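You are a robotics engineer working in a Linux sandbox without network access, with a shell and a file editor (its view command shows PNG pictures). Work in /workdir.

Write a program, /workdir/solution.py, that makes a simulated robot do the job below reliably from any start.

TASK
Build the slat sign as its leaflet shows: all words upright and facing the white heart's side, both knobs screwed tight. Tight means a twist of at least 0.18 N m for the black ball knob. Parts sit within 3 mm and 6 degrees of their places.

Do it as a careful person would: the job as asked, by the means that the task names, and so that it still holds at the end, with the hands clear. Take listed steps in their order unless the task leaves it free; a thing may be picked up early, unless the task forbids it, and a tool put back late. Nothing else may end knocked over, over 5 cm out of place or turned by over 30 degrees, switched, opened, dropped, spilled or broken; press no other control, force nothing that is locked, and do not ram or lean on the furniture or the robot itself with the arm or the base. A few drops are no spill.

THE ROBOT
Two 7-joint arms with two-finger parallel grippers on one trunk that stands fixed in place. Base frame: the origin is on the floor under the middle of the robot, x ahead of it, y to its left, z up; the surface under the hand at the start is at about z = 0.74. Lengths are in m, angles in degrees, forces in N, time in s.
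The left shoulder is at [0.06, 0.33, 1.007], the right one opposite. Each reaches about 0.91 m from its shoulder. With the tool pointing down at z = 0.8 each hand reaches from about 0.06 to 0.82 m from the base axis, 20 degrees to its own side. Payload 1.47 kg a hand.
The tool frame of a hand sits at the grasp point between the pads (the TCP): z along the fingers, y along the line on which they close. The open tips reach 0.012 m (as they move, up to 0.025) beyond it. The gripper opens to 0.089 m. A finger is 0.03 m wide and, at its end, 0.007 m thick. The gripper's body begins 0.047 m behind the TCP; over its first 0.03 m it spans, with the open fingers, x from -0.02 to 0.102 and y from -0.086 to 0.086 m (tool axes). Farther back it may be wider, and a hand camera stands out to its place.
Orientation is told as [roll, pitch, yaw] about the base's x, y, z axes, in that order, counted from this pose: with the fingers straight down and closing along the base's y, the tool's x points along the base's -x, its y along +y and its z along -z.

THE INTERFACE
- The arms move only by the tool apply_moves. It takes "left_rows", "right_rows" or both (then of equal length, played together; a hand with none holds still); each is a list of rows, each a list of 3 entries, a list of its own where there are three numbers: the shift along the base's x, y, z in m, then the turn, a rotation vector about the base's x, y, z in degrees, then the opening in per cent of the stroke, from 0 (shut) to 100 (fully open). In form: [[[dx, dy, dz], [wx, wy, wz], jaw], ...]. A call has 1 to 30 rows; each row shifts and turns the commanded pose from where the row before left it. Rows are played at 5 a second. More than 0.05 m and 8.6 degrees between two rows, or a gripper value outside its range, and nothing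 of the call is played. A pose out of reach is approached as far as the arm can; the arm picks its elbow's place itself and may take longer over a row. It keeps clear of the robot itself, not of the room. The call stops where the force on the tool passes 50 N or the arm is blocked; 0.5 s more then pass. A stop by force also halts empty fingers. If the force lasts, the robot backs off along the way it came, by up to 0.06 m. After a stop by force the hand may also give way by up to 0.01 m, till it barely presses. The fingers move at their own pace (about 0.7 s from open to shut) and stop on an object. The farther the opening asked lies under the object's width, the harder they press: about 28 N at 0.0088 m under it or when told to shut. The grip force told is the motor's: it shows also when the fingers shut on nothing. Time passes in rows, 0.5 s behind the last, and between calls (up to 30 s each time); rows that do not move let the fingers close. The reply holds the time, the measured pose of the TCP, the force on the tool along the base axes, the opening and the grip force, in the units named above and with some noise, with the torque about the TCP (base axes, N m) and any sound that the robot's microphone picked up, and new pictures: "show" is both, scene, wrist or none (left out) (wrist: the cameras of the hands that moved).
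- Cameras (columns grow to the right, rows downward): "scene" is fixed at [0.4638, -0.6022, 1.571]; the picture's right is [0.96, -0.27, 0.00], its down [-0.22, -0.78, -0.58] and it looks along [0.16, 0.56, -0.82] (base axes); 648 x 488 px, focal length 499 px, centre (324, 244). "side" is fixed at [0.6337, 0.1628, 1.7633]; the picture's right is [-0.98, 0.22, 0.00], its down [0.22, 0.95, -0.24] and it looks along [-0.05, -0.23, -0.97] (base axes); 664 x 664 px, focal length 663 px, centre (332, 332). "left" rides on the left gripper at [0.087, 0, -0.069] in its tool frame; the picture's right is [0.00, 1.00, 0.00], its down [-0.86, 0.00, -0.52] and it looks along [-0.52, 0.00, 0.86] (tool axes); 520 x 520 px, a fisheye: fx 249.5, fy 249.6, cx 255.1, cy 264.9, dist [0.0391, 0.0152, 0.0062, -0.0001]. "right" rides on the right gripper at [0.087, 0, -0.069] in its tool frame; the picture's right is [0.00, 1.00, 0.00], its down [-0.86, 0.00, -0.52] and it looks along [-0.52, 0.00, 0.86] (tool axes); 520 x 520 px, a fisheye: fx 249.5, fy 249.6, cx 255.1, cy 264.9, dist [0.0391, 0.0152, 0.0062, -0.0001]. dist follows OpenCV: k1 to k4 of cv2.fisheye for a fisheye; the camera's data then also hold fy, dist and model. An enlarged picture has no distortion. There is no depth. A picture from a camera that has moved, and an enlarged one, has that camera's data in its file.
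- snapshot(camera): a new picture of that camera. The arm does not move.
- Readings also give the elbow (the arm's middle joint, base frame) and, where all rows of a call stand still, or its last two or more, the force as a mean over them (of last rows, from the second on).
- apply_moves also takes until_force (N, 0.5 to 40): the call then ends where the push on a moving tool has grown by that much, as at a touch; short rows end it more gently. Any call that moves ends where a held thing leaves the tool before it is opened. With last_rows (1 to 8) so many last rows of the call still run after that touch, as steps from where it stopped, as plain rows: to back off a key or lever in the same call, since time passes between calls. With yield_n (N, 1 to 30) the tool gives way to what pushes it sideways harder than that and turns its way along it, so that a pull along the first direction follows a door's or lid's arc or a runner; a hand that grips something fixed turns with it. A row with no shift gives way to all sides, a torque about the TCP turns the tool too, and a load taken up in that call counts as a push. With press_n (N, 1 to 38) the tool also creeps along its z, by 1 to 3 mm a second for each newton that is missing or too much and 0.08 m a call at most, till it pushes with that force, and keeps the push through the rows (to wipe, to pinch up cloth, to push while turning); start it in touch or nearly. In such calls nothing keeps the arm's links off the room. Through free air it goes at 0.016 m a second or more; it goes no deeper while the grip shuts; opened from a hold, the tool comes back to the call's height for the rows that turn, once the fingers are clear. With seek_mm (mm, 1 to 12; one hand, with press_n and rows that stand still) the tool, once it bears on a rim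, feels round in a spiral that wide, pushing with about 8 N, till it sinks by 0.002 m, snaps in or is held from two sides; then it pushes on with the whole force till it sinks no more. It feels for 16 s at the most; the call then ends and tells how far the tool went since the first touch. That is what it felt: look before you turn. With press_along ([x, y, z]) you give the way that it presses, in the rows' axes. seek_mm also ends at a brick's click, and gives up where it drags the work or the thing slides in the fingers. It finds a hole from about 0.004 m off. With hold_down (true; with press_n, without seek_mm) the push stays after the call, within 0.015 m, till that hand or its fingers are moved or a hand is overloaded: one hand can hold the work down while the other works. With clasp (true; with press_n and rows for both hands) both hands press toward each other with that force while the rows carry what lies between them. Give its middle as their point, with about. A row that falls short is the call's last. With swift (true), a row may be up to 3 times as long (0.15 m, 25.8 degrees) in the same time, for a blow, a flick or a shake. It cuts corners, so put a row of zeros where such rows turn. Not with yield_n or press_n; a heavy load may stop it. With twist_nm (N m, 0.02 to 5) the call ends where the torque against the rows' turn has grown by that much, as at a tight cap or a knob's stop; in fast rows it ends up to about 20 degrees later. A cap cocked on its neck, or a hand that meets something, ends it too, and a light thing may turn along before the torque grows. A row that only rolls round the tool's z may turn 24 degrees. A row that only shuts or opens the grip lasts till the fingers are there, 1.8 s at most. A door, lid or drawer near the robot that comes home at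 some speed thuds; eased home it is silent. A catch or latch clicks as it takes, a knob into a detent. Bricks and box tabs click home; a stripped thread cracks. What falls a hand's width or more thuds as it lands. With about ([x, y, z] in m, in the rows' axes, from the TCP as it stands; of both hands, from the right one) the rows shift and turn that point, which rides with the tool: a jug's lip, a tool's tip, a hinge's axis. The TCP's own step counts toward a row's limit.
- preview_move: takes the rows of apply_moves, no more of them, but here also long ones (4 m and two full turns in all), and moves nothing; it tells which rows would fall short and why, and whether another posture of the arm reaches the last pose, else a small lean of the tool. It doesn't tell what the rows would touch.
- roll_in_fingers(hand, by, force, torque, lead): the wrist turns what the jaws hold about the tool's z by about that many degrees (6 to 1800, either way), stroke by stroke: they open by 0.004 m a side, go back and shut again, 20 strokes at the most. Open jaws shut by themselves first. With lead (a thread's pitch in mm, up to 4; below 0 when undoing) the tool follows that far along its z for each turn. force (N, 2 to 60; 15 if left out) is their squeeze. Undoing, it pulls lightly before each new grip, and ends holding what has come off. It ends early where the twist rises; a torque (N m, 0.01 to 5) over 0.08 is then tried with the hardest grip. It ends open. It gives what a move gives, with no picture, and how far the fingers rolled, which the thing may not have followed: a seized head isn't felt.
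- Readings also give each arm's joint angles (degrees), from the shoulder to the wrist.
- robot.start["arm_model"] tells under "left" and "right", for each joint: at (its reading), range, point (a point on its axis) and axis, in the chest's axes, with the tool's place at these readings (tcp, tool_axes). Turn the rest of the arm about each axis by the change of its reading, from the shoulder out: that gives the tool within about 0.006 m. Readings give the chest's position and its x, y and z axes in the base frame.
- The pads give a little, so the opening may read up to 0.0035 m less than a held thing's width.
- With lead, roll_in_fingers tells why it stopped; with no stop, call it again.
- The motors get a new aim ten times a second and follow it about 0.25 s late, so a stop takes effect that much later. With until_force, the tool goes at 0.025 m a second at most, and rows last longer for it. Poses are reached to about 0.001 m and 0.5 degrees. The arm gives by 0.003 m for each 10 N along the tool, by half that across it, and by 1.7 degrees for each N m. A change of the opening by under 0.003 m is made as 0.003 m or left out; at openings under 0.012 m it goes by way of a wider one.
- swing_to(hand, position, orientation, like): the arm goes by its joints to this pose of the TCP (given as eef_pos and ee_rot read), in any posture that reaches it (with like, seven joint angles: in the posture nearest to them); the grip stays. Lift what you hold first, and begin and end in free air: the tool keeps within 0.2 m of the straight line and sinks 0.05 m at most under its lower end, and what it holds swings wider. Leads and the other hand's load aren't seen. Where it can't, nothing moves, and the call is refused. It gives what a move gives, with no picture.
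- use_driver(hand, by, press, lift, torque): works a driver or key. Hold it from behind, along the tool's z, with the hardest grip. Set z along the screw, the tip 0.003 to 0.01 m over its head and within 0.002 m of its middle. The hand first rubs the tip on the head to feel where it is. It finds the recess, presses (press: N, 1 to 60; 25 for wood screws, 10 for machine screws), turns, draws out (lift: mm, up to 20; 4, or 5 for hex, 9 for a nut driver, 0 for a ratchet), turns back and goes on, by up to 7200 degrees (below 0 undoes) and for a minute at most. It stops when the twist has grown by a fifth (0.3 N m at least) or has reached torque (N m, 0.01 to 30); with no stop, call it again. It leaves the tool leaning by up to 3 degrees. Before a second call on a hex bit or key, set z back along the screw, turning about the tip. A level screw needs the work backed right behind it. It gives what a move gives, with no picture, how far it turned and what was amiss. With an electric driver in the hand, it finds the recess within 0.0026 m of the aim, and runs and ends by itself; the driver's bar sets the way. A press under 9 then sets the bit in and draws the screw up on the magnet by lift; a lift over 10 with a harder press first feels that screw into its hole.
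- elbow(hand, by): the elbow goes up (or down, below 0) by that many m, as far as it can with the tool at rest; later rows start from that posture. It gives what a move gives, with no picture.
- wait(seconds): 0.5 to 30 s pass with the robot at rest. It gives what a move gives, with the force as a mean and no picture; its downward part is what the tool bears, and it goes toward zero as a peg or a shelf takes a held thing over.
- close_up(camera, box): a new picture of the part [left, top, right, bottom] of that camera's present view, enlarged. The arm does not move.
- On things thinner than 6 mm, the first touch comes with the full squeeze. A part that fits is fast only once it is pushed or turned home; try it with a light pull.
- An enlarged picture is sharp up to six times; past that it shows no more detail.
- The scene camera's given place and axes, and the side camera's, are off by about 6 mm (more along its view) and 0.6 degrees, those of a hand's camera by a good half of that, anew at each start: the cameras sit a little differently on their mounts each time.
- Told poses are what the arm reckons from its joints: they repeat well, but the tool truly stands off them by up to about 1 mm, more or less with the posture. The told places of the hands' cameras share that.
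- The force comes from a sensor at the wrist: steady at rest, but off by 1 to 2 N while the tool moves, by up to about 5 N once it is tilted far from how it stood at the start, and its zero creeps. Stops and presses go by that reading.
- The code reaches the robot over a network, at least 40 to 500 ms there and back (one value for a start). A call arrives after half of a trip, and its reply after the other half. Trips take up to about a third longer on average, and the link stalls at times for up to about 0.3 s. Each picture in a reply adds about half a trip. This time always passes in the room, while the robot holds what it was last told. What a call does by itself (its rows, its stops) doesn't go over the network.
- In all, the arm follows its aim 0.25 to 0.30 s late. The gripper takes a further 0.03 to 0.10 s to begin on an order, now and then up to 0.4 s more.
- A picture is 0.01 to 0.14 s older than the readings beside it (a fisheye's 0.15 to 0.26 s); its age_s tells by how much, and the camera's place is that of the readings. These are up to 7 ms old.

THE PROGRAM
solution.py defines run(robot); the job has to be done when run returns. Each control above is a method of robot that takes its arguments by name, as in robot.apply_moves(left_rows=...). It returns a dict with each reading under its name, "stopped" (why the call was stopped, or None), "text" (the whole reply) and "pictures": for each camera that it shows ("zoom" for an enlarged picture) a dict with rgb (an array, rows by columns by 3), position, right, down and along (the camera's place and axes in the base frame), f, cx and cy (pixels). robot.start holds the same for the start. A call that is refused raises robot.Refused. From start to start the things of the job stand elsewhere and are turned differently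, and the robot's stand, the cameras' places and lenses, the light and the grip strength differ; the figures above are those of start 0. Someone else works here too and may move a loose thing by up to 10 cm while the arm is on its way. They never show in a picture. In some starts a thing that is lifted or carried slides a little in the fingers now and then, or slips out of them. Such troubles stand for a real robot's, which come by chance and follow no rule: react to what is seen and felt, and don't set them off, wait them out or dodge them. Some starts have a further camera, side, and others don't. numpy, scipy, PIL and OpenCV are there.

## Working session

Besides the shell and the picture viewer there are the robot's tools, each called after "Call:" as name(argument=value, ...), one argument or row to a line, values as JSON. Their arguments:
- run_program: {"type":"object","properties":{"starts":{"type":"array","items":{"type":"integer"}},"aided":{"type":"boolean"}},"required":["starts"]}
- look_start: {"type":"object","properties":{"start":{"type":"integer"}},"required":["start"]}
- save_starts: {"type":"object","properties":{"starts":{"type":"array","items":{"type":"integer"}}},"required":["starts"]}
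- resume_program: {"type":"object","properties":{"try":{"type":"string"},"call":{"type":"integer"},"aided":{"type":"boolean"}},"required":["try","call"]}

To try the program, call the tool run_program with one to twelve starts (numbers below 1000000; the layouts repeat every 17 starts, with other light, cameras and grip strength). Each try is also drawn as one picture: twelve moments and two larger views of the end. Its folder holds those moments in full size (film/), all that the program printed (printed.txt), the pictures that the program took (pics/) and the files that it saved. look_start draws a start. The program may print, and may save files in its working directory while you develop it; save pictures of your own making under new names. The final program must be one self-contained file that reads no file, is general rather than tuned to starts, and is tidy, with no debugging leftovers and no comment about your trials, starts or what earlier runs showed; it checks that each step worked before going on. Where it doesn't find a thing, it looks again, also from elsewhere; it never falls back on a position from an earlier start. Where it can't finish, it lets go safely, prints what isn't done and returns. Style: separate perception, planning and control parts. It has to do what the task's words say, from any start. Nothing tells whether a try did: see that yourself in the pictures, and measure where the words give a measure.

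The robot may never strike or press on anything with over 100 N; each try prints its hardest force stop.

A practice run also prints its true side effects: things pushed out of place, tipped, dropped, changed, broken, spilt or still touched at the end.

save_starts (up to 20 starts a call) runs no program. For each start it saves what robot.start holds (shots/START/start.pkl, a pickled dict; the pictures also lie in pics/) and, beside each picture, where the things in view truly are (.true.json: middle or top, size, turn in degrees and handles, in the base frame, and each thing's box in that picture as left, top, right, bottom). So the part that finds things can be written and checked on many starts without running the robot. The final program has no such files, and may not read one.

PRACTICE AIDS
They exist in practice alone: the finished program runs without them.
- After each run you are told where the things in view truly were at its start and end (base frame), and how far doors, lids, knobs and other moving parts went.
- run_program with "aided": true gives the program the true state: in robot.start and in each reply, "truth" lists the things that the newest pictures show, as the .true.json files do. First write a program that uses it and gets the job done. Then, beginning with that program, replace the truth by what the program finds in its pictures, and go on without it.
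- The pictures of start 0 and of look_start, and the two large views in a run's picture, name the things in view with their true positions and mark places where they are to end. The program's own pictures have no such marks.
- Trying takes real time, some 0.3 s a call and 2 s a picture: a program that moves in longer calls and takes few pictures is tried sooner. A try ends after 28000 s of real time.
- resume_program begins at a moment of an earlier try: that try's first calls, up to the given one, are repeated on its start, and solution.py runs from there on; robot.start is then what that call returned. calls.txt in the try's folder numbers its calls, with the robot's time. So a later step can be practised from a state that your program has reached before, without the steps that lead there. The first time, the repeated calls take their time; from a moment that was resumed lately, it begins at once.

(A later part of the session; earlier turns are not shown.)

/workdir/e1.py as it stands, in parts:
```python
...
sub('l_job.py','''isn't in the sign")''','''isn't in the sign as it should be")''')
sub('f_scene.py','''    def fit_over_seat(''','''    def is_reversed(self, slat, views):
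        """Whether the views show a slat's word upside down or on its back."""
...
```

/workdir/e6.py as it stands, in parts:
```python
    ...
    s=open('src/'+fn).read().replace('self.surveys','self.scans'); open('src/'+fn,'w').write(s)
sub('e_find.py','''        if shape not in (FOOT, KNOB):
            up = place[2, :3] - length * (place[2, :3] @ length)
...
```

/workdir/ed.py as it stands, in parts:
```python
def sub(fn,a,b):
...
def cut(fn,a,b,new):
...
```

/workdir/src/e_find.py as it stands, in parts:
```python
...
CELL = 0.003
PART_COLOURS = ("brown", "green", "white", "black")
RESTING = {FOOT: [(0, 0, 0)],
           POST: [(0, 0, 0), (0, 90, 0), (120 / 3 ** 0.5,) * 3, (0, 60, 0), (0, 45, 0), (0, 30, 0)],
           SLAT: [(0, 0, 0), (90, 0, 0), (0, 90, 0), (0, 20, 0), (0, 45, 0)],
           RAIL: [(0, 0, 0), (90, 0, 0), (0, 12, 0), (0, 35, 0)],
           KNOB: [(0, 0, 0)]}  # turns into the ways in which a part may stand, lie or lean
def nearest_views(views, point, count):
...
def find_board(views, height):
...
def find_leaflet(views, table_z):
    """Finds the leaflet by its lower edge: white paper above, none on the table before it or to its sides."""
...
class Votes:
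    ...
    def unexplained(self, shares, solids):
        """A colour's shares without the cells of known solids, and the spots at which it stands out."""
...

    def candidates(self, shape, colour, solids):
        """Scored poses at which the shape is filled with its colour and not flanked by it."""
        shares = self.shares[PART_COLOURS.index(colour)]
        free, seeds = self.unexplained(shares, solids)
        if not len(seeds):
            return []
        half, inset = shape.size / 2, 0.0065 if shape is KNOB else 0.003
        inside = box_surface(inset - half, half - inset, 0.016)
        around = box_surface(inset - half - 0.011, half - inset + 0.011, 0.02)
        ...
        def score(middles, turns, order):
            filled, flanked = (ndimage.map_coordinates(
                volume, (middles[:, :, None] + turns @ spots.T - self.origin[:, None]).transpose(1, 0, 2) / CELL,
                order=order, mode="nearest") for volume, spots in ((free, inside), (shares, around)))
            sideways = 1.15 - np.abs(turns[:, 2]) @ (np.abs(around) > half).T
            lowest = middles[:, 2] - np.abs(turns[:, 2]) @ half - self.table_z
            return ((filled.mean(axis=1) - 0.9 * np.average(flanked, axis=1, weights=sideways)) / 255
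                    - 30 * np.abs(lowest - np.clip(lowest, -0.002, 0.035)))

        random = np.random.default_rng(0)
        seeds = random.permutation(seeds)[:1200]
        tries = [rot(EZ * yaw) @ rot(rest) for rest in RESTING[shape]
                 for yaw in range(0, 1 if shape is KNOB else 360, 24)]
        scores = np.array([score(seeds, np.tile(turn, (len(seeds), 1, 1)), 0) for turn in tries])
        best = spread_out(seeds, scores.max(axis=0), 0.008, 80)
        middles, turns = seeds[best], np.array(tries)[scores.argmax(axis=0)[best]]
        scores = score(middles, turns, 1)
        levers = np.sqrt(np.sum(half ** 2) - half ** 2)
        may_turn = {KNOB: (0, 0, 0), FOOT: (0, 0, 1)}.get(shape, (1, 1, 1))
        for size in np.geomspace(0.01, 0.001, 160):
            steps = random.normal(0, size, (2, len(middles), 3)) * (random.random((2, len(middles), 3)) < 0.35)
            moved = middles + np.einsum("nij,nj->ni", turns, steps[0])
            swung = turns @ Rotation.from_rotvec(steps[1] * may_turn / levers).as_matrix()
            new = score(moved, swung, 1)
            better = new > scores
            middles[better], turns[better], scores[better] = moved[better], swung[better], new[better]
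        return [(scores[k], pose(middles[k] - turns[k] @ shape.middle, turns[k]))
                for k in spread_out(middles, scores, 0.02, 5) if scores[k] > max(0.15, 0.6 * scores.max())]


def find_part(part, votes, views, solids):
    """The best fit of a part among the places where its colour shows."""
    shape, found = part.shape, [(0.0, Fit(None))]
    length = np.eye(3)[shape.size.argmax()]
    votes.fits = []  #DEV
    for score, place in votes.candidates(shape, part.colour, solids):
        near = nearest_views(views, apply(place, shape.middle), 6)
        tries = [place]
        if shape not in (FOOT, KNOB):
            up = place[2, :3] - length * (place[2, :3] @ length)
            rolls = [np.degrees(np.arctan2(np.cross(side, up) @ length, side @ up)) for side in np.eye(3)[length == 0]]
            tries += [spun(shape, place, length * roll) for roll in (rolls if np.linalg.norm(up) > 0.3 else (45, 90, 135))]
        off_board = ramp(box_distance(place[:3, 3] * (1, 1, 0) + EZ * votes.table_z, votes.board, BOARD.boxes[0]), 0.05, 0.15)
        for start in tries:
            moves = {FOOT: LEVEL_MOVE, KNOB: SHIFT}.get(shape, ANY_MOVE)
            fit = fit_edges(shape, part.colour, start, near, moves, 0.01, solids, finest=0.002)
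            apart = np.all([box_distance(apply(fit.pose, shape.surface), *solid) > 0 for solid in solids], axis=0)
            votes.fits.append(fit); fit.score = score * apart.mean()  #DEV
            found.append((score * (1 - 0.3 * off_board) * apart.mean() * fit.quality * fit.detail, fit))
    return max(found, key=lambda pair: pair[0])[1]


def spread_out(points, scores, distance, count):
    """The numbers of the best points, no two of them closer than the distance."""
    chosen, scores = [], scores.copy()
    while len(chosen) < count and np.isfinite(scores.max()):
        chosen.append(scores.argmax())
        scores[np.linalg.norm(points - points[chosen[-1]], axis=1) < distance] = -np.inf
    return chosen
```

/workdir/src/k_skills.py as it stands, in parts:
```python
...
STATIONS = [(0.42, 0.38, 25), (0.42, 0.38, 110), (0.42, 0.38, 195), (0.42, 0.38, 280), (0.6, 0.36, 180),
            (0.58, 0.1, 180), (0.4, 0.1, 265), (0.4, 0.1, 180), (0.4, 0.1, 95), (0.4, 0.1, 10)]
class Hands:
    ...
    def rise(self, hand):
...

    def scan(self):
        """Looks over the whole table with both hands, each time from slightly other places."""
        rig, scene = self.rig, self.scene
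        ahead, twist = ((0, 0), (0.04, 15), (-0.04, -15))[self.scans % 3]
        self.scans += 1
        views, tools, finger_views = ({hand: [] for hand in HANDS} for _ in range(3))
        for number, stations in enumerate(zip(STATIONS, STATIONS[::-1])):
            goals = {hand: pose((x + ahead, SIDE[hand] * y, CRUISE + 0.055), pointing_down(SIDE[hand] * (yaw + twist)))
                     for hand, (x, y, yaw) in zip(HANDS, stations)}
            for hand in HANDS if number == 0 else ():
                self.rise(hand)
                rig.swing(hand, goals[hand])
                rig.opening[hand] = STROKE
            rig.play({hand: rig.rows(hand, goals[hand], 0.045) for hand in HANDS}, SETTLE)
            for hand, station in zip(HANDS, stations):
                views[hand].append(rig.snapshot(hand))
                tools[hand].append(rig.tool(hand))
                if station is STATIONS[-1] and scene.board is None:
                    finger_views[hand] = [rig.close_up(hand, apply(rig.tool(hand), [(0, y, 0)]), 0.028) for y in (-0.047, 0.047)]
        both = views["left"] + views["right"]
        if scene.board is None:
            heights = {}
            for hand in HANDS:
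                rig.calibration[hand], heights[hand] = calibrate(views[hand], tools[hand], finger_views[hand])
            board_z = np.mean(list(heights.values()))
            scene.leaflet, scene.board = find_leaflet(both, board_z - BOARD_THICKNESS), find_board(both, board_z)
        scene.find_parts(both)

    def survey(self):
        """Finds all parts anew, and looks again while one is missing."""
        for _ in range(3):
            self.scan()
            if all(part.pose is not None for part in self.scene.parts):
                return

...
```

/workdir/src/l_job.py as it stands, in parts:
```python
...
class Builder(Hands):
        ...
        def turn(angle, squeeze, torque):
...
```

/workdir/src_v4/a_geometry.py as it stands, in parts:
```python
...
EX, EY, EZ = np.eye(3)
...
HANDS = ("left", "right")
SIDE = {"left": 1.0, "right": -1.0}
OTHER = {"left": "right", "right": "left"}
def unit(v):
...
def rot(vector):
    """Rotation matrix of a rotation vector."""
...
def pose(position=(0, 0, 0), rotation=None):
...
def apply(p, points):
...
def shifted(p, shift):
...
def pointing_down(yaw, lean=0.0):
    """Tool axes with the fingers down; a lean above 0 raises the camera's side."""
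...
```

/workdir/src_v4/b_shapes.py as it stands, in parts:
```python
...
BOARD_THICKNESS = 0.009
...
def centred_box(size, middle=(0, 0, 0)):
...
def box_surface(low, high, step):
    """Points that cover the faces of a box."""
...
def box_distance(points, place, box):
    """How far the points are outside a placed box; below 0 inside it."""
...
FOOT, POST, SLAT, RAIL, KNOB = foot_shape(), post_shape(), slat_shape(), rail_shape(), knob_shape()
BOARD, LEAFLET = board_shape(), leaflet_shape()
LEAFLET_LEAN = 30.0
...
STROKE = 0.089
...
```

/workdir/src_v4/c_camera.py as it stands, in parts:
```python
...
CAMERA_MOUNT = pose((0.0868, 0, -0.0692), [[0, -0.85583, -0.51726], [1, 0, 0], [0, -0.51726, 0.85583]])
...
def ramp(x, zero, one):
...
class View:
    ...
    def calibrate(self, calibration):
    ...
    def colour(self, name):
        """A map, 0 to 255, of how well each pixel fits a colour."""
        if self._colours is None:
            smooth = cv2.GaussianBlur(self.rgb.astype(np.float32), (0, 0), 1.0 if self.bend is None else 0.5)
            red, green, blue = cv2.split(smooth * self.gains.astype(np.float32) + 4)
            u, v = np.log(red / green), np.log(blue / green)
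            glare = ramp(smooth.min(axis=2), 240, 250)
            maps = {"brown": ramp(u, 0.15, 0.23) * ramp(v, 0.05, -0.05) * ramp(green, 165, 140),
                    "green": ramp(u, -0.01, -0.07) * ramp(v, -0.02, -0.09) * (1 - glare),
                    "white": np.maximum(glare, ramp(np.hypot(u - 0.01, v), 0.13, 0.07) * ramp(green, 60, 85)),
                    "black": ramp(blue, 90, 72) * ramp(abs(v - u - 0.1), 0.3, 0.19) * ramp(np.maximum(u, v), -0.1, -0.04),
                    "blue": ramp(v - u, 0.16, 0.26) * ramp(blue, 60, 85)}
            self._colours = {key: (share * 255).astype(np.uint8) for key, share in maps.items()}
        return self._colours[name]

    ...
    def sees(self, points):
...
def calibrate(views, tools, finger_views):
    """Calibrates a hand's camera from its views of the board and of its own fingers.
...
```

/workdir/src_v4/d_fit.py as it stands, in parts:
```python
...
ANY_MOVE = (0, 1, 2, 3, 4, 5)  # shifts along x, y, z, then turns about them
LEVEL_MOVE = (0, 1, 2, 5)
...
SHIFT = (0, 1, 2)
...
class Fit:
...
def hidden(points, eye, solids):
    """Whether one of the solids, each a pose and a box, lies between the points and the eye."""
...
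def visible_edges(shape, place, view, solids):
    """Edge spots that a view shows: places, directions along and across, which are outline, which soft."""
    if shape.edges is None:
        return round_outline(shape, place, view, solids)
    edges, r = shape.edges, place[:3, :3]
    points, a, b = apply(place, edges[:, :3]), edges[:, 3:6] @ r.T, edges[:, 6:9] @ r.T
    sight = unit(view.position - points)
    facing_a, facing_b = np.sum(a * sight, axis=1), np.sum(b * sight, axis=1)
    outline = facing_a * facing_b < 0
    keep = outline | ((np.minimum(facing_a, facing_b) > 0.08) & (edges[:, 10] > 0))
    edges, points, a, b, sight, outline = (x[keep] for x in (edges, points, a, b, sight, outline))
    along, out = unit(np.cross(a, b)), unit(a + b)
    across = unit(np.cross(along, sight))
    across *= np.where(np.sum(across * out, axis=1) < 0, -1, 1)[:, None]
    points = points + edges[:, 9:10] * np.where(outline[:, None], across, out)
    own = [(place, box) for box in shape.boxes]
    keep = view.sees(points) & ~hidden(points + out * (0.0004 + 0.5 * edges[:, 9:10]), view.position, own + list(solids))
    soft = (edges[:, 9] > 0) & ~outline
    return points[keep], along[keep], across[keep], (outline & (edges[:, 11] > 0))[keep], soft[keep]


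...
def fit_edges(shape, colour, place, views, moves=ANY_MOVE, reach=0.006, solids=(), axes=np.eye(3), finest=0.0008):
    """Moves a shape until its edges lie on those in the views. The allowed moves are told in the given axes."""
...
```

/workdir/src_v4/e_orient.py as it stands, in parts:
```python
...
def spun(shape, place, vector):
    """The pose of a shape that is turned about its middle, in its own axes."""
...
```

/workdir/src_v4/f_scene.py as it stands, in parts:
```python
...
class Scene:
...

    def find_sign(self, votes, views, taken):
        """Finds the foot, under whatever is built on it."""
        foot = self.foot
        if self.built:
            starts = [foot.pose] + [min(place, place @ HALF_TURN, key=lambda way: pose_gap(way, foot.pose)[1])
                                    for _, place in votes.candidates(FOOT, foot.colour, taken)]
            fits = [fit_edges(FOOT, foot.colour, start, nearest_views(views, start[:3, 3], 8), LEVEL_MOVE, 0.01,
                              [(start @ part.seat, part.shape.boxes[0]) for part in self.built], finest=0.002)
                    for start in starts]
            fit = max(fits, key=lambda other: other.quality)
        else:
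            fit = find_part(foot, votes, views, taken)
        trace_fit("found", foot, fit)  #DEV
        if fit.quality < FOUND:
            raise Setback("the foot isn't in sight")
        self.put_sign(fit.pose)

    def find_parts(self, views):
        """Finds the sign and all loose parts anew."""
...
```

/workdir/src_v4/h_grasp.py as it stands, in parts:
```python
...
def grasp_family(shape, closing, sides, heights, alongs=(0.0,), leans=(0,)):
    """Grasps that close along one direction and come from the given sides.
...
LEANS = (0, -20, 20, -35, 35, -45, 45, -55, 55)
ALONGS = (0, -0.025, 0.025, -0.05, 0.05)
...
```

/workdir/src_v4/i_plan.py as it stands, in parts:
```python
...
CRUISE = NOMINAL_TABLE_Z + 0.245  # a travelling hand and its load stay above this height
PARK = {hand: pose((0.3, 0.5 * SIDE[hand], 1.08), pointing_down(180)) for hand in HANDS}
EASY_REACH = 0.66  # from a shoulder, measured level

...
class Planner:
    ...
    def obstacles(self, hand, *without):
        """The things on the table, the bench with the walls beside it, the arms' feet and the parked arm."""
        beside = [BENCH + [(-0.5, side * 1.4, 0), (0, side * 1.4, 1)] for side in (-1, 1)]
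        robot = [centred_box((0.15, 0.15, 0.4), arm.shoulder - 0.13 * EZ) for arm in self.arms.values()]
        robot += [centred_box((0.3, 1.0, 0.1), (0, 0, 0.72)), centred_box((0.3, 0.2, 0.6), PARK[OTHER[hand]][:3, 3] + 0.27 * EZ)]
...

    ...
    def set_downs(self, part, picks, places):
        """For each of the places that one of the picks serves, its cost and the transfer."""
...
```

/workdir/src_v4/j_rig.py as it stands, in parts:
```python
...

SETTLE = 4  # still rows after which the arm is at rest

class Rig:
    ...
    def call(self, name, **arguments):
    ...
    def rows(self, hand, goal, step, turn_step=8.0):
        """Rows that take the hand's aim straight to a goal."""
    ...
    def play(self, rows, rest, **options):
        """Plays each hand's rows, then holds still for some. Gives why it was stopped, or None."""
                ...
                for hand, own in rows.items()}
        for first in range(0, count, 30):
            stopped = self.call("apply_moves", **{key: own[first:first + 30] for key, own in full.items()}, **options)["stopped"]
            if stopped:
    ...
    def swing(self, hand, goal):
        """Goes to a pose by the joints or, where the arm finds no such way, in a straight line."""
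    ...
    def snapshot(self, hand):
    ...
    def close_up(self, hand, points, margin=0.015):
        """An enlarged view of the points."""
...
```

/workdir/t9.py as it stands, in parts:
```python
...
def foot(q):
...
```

```bash
cd /workdir && cat > e8.py <<'E'
from ed import *
sub('e_find.py','''        off_board = ramp(box_distance(place[:3, 3] * (1, 1, 0) + EZ * votes.table_z, votes.board, BOARD.boxes[0]), 0.05, 0.15)
''','')
sub('e_find.py','score * (1 - 0.3 * off_board) * apart.mean()','score * apart.mean()')
sub('e_find.py','''    def candidates(self, shape, colour, solids):''','''    def remoteness(self, points):
        """0 over the board and close to it, 1 far from it."""
        return ramp(box_distance(points * (1, 1, 0) + EZ * self.table_z, self.board, BOARD.boxes[0]), 0.04, 0.12)

    def candidates(self, shape, colour, solids):''')
sub('e_find.py','''            return ((filled.mean(axis=1) - 0.9 * np.average(flanked, axis=1, weights=sideways)) / 255
                    - 30 * np.abs(lowest - np.clip(lowest, -0.002, 0.035)))
''','''            contrast = (filled.mean(axis=1) - 0.9 * np.average(flanked, axis=1, weights=sideways)) / 255
            unsupported = np.abs(lowest - np.clip(lowest, -0.002, 0.035))
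            return contrast * (1 - 0.2 * self.remoteness(middles)) - 30 * unsupported
''')
sub('e_find.py','seeds = random.permutation(seeds)[:1200]','seeds = seeds[np.argsort(random.random(len(seeds)) * (1 + 3 * self.remoteness(seeds)))[:1200]]')
sub('e_find.py','spread_out(middles, scores, 0.02, 5) if scores[k] > max(0.15, 0.6 * scores.max())]','spread_out(middles, scores, 0.02, 16) if scores[k] > max(0.15, 0.5 * scores.max())]')
sub('e_find.py','''    for score, place in votes.candidates(shape, part.colour, solids):
        near =''','''    for rank, (score, place) in enumerate(votes.candidates(shape, part.colour, solids)):
        if rank >= 4 and max(found, key=lambda pair: pair[0])[1].quality > 0.75:
            break
        near =''')
sub('f_scene.py','for _, place in votes.candidates(FOOT, foot.colour, taken)]','for _, place in votes.candidates(FOOT, foot.colour, taken)[:6]]')
E
python3 e8.py; cat t22.py | head -40; nohup python3 t32.py '021*' '017*' > o2.txt 2>&1 &
```

```text
from dev import *
cal=pickle.load(open('cal.pkl','rb')); FO={**pickle.load(open('found0.pkl','rb')),**pickle.load(open('found1.pkl','rb'))}; ims=[]
for d in cal:
    k=int(d[-2:])%17; L=pickle.load(open(d+'/log.pkl','rb')); TR['truth']=list(truth0(k).values()); S=Scene(); S.board,S.leaflet,PP=FO[k]
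    for p,P in zip(S.parts,PP): p.pose=P
    for part in S.posts:
        key=min((p['tag'] for p in L if isinstance(p['tag'],tuple)),key=lambda k:np.linalg.norm(part.middle-k[1])); V=[mkview(p,cal[d]) for p in L if p['tag']==key]
        f,sure=examine(part,V,S.solids(part)); trace_fit('exam',part,f); part.pose=f.pose
        if k==3 and part is S.posts[1] or (k in(4,6) and part is S.posts[1]): ims+=[draw(v,POST,f.pose,S.solids(part)) for v in V]+[V[0].colour('white')]
    FO[k]=(S.board,S.leaflet,[p.pose for p in S.parts])
pickle.dump(FO,open('found.pkl','wb')); save('v/a.png',mont(ims,3,(450,450)))
```

```bash
cd /workdir; grep -c remoteness src/e_find.py; pgrep -af t32; cat o2.txt
```

```text
3
021_start102 #38 46s 
021_start102 #116 39s 
021_start102 #148 41s 
021_start103 #38 45s 
021_start103 #465 9s 
021_start104 #38 45s 
021_start105 #38 47s 
021_start105 #239 31s 
021_start105 #301 30s 
021_start105 #353 36s 
021_start105 #392 35s 
021_start105 #431 31s 
021_start106 #38 50s 
021_start107 #38 45s 
021_start107 #179 41s 
021_start107 #623 11s 
021_start107 #792 9s 
021_start107 #1094 5s 
021_start108 #38 42s 
021_start109 #38 45s 
```

```bash
cd /workdir && cat > final.sh <<'E'
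#!/bin/bash
cd /workdir; cat src/*.py | grep -v '#DEV' > ${1:-solution.py}; python3 -m py_compile ${1:-solution.py}
E
chmod +x final.sh; ./final.sh /tmp/clean.py; wc /tmp/clean.py; grep -n '' src/*.py | grep -v '#DEV' | awk -F: '{s=$0; sub(/^[^:]*:[^:]*:/,"",s); if (length(s)>120) print $1":"$2":"s}' | sed 's/src\///'; python3 -m pyflakes /tmp/clean.py 2>&1 | head
```

```text
  2072  12219 104390 /tmp/clean.py
c_camera.py:68:                    "black": ramp(blue, 90, 72) * ramp(abs(v - u - 0.1), 0.3, 0.19) * ramp(np.maximum(u, v), -0.1, -0.04),
d_fit.py:66:    keep = view.sees(points) & ~hidden(points + out * (0.0004 + 0.5 * edges[:, 9:10]), view.position, own + list(solids))
e_find.py:54:        guesses.append((scores.max(), pose(grid[tuple(seeds[scores.argmax()])], rot(EZ * yaw) @ rot(EY * LEAFLET_LEAN))))
e_find.py:155:            tries += [spun(shape, place, length * roll) for roll in (rolls if np.linalg.norm(up) > 0.3 else (45, 90, 135))]
e_orient.py:104:    fits = [fit_edges(POST, part.colour, place, views, reach=0.005, solids=solids) for place in tries if place[2, 2] > -0.5]
e_orient.py:160:    return fit_edges(part.shape, part.colour, level, views, ANY_MOVE if level is place else LEVEL_MOVE, 0.0015, solids), sure
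h_grasp.py:90:    return grasp_family(shape, unit(closing), [unit(np.cross(length, closing))], [-0.004, -0.001, 0.002], ALONGS, LEANS[:3])
i_plan.py:68:        robot += [centred_box((0.3, 1.0, 0.1), (0, 0, 0.72)), centred_box((0.3, 0.2, 0.6), PARK[OTHER[hand]][:3, 3] + 0.27 * EZ)]
i_plan.py:91:        return [shifted(tool, way * (share ** 2, share ** 2, share)) for share in np.linspace(0, 1, 2 + int(way[2] / 0.04))]
i_plan.py:182:        return next((transfer.place for _, transfer in self.set_downs(part, [(0, load.hand, grasp)], places)), part.pose)
i_plan.py:223:        return max(reach[:, :2].min(axis=0).max() - EASY_REACH, reach[:, 2].max() - EASY_REACH - 0.01, 0.1 - leaflet_room, 0)
i_plan.py:229:        changes = sorted(itertools.product(steps, steps, range(-50, 51, 25)), key=lambda c: np.hypot(*c[:2]) + abs(c[2]) / 1500)
i_plan.py:253:            tool = pose(np.r_[(eye - turn @ CAMERA_MOUNT[:3, 3])[:2], max(target[2] + 0.25 - sink, CRUISE + 0.03)], turn)
j_rig.py:54:            stopped = self.call("apply_moves", **{key: own[first:first + 30] for key, own in full.items()}, **options)["stopped"]
k_skills.py:57:                    finger_views[hand] = [rig.close_up(hand, apply(rig.tool(hand), [(0, y, 0)]), 0.028) for y in (-0.047, 0.047)]
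python3.13: No module named pyflakes
```

```bash
cd /workdir && cat > e9.py <<'E'
from ed import *
sub('c_camera.py','''            maps = {"brown"''','''            dark = ramp(blue, 90, 72)
            maps = {"brown"''')
sub('c_camera.py','"black": ramp(blue, 90, 72) * ramp','"black": dark * ramp')
sub('d_fit.py','''    own = [(place, box) for box in shape.boxes]
    keep = view.sees(points) & ~hidden(points + out * (0.0004 + 0.5 * edges[:, 9:10]), view.position, own + list(solids))
''','''    solids = [(place, box) for box in shape.boxes] + list(solids)
    keep = view.sees(points) & ~hidden(points + out * (0.0004 + 0.5 * edges[:, 9:10]), view.position, solids)
''')
sub('e_find.py','''        guesses.append((scores.max(), pose(grid[tuple(seeds[scores.argmax()])], rot(EZ * yaw) @ rot(EY * LEAFLET_LEAN))))
''','''        place = pose(grid[tuple(seeds[scores.argmax()])], rot(EZ * yaw) @ rot(EY * LEAFLET_LEAN))
        guesses.append((scores.max(), place))
''')
cut('e_find.py','    def candidates(self','def spread_out','''    def scores(self, shape, shares, free, middles, turns, order=1):
        """How well the shape is filled with a colour, and not flanked by it, at each middle with each turn."""
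        half, inset = shape.size / 2, 0.0065 if shape is KNOB else 0.003
        inside = box_surface(inset - half, half - inset, 0.016)
        around = box_surface(inset - half - 0.011, half - inset + 0.011, 0.02)
        around = around[np.sum(np.abs(around) > half, axis=1) == 1]
        filled, flanked = (ndimage.map_coordinates(
            volume, (middles[:, :, None] + turns @ spots.T - self.origin[:, None]).transpose(1, 0, 2) / CELL,
            order=order, mode="nearest") for volume, spots in ((free, inside), (shares, around)))
        sideways = 1.15 - np.abs(turns[:, 2]) @ (np.abs(around) > half).T
        contrast = (filled.mean(axis=1) - 0.9 * np.average(flanked, axis=1, weights=sideways)) / 255
        lowest = middles[:, 2] - np.abs(turns[:, 2]) @ half - self.table_z
        unsupported = np.abs(lowest - np.clip(lowest, -0.002, 0.035))
        return contrast * (1 - 0.2 * self.remoteness(middles)) - 30 * unsupported

    def candidates(self, shape, colour, solids):
        """Likely poses of a shape of that colour, each with its score; the best first."""
        shares = self.shares[PART_COLOURS.index(colour)]
        free, seeds = self.unexplained(shares, solids)
        if not len(seeds):
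            return []
        score = functools.partial(self.scores, shape, shares, free)
        random = np.random.default_rng(0)
        seeds = seeds[np.argsort(random.random(len(seeds)) * (1 + 3 * self.remoteness(seeds)))[:1200]]
        tries = [rot(EZ * yaw) @ rot(rest) for rest in RESTING[shape]
                 for yaw in range(0, 1 if shape is KNOB else 360, 24)]
        scores = np.array([score(seeds, np.tile(turn, (len(seeds), 1, 1)), order=0) for turn in tries])
        best = spread_out(seeds, scores.max(axis=0), 0.008, 80)
        middles, turns, scores = climb(shape, score, seeds[best], np.array(tries)[scores.argmax(axis=0)[best]], random)
        return [(scores[k], pose(middles[k] - turns[k] @ shape.middle, turns[k]))
                for k in spread_out(middles, scores, 0.02, 16) if scores[k] > max(0.15, 0.5 * scores.max())]


def climb(shape, score, middles, turns, random):
    """Betters poses of a shape by ever smaller random steps. Gives their middles, turns and scores."""
    scores = score(middles, turns)
    levers = np.sqrt(np.sum(shape.size ** 2) - shape.size ** 2) / 2
    may_turn = {KNOB: (0, 0, 0), FOOT: (0, 0, 1)}.get(shape, (1, 1, 1))
    for size in np.geomspace(0.01, 0.001, 160):
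        steps = random.normal(0, size, (2, len(middles), 3)) * (random.random((2, len(middles), 3)) < 0.35)
        moved = middles + np.einsum("nij,nj->ni", turns, steps[0])
        swung = turns @ Rotation.from_rotvec(steps[1] * may_turn / levers).as_matrix()
        new = score(moved, swung)
        better = new > scores
        middles[better], turns[better], scores[better] = moved[better], swung[better], new[better]
    return middles, turns, scores


def rolled(shape, place):
    """A rough pose, and others in which a long part is rolled about its length."""
    if shape in (FOOT, KNOB):
        return [place]
    length = np.eye(3)[shape.size.argmax()]
    up = place[2, :3] - length * (place[2, :3] @ length)
    rolls = [45, 90, 135]
    if np.linalg.norm(up) > 0.3:  # it lies, and most likely on one of its sides
        rolls = [np.degrees(np.arctan2(np.cross(side, up) @ length, side @ up)) for side in np.eye(3)[length == 0]]
    return [spun(shape, place, length * roll) for roll in [0] + rolls]


def find_part(part, votes, views, solids):
    """The best fit of a part among the places where its colour shows."""
    shape, best, best_merit = part.shape, Fit(None), 0.0
    moves = {FOOT: LEVEL_MOVE, KNOB: SHIFT}.get(shape, ANY_MOVE)
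    votes.fits = []  #DEV
    for rank, (score, place) in enumerate(votes.candidates(shape, part.colour, solids)):
        if rank >= 4 and best.quality > 0.75:
            break
        near = nearest_views(views, apply(place, shape.middle), 6)
        for start in rolled(shape, place):
            fit = fit_edges(shape, part.colour, start, near, moves, 0.01, solids, finest=0.002)
            apart = np.all([box_distance(apply(fit.pose, shape.surface), *solid) > 0 for solid in solids], axis=0)
            votes.fits.append(fit); fit.score = score * apart.mean()  #DEV
            merit = score * apart.mean() * fit.quality * fit.detail
            if merit > best_merit:
                best, best_merit = fit, merit
    return best


''')
sub('e_orient.py','''    fits = [fit_edges(POST, part.colour, place, views, reach=0.005, solids=solids) for place in tries if place[2, 2] > -0.5]
''','''    fits = [fit_edges(POST, part.colour, place, views, reach=0.005, solids=solids)
            for place in tries if place[2, 2] > -0.5]
''')
sub('e_orient.py','''    return fit_edges(part.shape, part.colour, level, views, ANY_MOVE if level is place else LEVEL_MOVE, 0.0015, solids), sure
''','''    moves = ANY_MOVE if level is place else LEVEL_MOVE
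    return fit_edges(part.shape, part.colour, level, views, moves, 0.0015, solids), sure
''')
sub('h_grasp.py','''    return grasp_family(shape, unit(closing), [unit(np.cross(length, closing))], [-0.004, -0.001, 0.002], ALONGS, LEANS[:3])
''','''    top = unit(np.cross(length, closing))
    return grasp_family(shape, unit(closing), [top], [-0.004, -0.001, 0.002], ALONGS, LEANS[:3])
''')
sub('i_plan.py','''        robot += [centred_box((0.3, 1.0, 0.1), (0, 0, 0.72)), centred_box((0.3, 0.2, 0.6), PARK[OTHER[hand]][:3, 3] + 0.27 * EZ)]
''','''        robot += [TRUNK, centred_box((0.3, 0.2, 0.6), PARK[OTHER[hand]][:3, 3] + 0.27 * EZ)]
''')
sub('i_plan.py','''EASY_REACH =''','''TRUNK = centred_box((0.3, 1.0, 0.1), (0, 0, 0.72))
EASY_REACH =''')
sub('i_plan.py',"the bench with the walls beside it, the arms' feet and the parked arm.","the bench with the walls beside it, the robot's trunk and its parked arm.")
sub('i_plan.py','''        return [shifted(tool, way * (share ** 2, share ** 2, share)) for share in np.linspace(0, 1, 2 + int(way[2] / 0.04))]
''','''        shares = np.linspace(0, 1, 2 + int(way[2] / 0.04))
        return [shifted(tool, way * (share ** 2, share ** 2, share)) for share in shares]
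''')
sub('i_plan.py','''        return next((transfer.place for _, transfer in self.set_downs(part, [(0, load.hand, grasp)], places)), part.pose)
''','''        options = self.set_downs(part, [(0, load.hand, grasp)], places)
        return next((transfer.place for _, transfer in options), part.pose)
''')
sub('i_plan.py','''        return max(reach[:, :2].min(axis=0).max() - EASY_REACH, reach[:, 2].max() - EASY_REACH - 0.01, 0.1 - leaflet_room, 0)
''','''        farthest = max(reach[:, :2].min(axis=0).max(), reach[:, 2].max() - 0.01)
        return max(farthest - EASY_REACH, 0.1 - leaflet_room, 0)
''')
sub('i_plan.py','''        changes = sorted(itertools.product(steps, steps, range(-50, 51, 25)), key=lambda c: np.hypot(*c[:2]) + abs(c[2]) / 1500)
''','''        changes = sorted(itertools.product(steps, steps, range(-50, 51, 25)),
                         key=lambda change: np.hypot(*change[:2]) + abs(change[2]) / 1500)
''')
sub('i_plan.py','''            tool = pose(np.r_[(eye - turn @ CAMERA_MOUNT[:3, 3])[:2], max(target[2] + 0.25 - sink, CRUISE + 0.03)], turn)
''','''            height = max(target[2] + 0.25 - sink, CRUISE + 0.03)
            tool = pose(np.r_[(eye - turn @ CAMERA_MOUNT[:3, 3])[:2], height], turn)
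''')
sub('j_rig.py','''            stopped = self.call("apply_moves", **{key: own[first:first + 30] for key, own in full.items()}, **options)["stopped"]
''','''            batch = {key: own[first:first + MOST_ROWS] for key, own in full.items()}
            stopped = self.call("apply_moves", **batch, **options)["stopped"]
''')
sub('j_rig.py','range(0, count, 30)','range(0, count, MOST_ROWS)')
sub('j_rig.py','SETTLE = 4','MOST_ROWS = 30  # in one call\nSETTLE = 4')
cut('k_skills.py','    def scan(self):','    def survey(self):','''    def scan(self):
        """Looks over the whole table with both hands, each time from slightly other places. Gives the views."""
        rig = self.rig
        ahead, twist = ((0, 0), (0.04, 15), (-0.04, -15))[self.scans % 3]
        self.scans += 1
        views, tools, finger_views = ({hand: [] for hand in HANDS} for _ in range(3))
        for number, stations in enumerate(zip(STATIONS, STATIONS[::-1])):
            goals = {hand: pose((x + ahead, SIDE[hand] * y, CRUISE + 0.055), pointing_down(SIDE[hand] * (yaw + twist)))
                     for hand, (x, y, yaw) in zip(HANDS, stations)}
            for hand in HANDS if number == 0 else ():
                self.rise(hand)
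                rig.swing(hand, goals[hand])
                rig.opening[hand] = STROKE
            rig.play({hand: rig.rows(hand, goals[hand], 0.045) for hand in HANDS}, SETTLE)
            for hand, station in zip(HANDS, stations):
                views[hand].append(rig.snapshot(hand))
                tools[hand].append(rig.tool(hand))
                if station is STATIONS[-1] and self.scene.board is None:
                    fingers = apply(rig.tool(hand), [EY * -0.047, EY * 0.047])
                    finger_views[hand] = [rig.close_up(hand, [finger], 0.028) for finger in fingers]
        both = views["left"] + views["right"]
        if self.scene.board is None:
            heights = {}
            for hand in HANDS:
                rig.calibration[hand], heights[hand] = calibrate(views[hand], tools[hand], finger_views[hand])
            self.scene.find_furniture(both, np.mean(list(heights.values())))
        return both

''')
sub('k_skills.py','            self.scan()\n','            self.scene.find_parts(self.scan())\n')
sub('f_scene.py','''    def find_sign(self''','''    def find_furniture(self, views, board_z):
        self.leaflet = find_leaflet(views, board_z - BOARD_THICKNESS)
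        self.board = find_board(views, board_z)

    def find_sign(self''')
E
python3 e9.py; ./mk.sh; sleep 420; cat o2.txt | awk 'NF>3'; wc -l o2.txt; pgrep -f t32
```

```text
44 o2.txt
7881
7891
7892
```

```bash
cd /workdir; awk 'NF>3' o2.txt; wc -l o2.txt; pgrep -f t32; grep -c 'def climb' solution.py; timeout 300 python3 t32.py 021_start102:116 021_start108:38
```

```text
52 o2.txt
1
021_start102 #116 44s 
021_start108 #38 47s 
```

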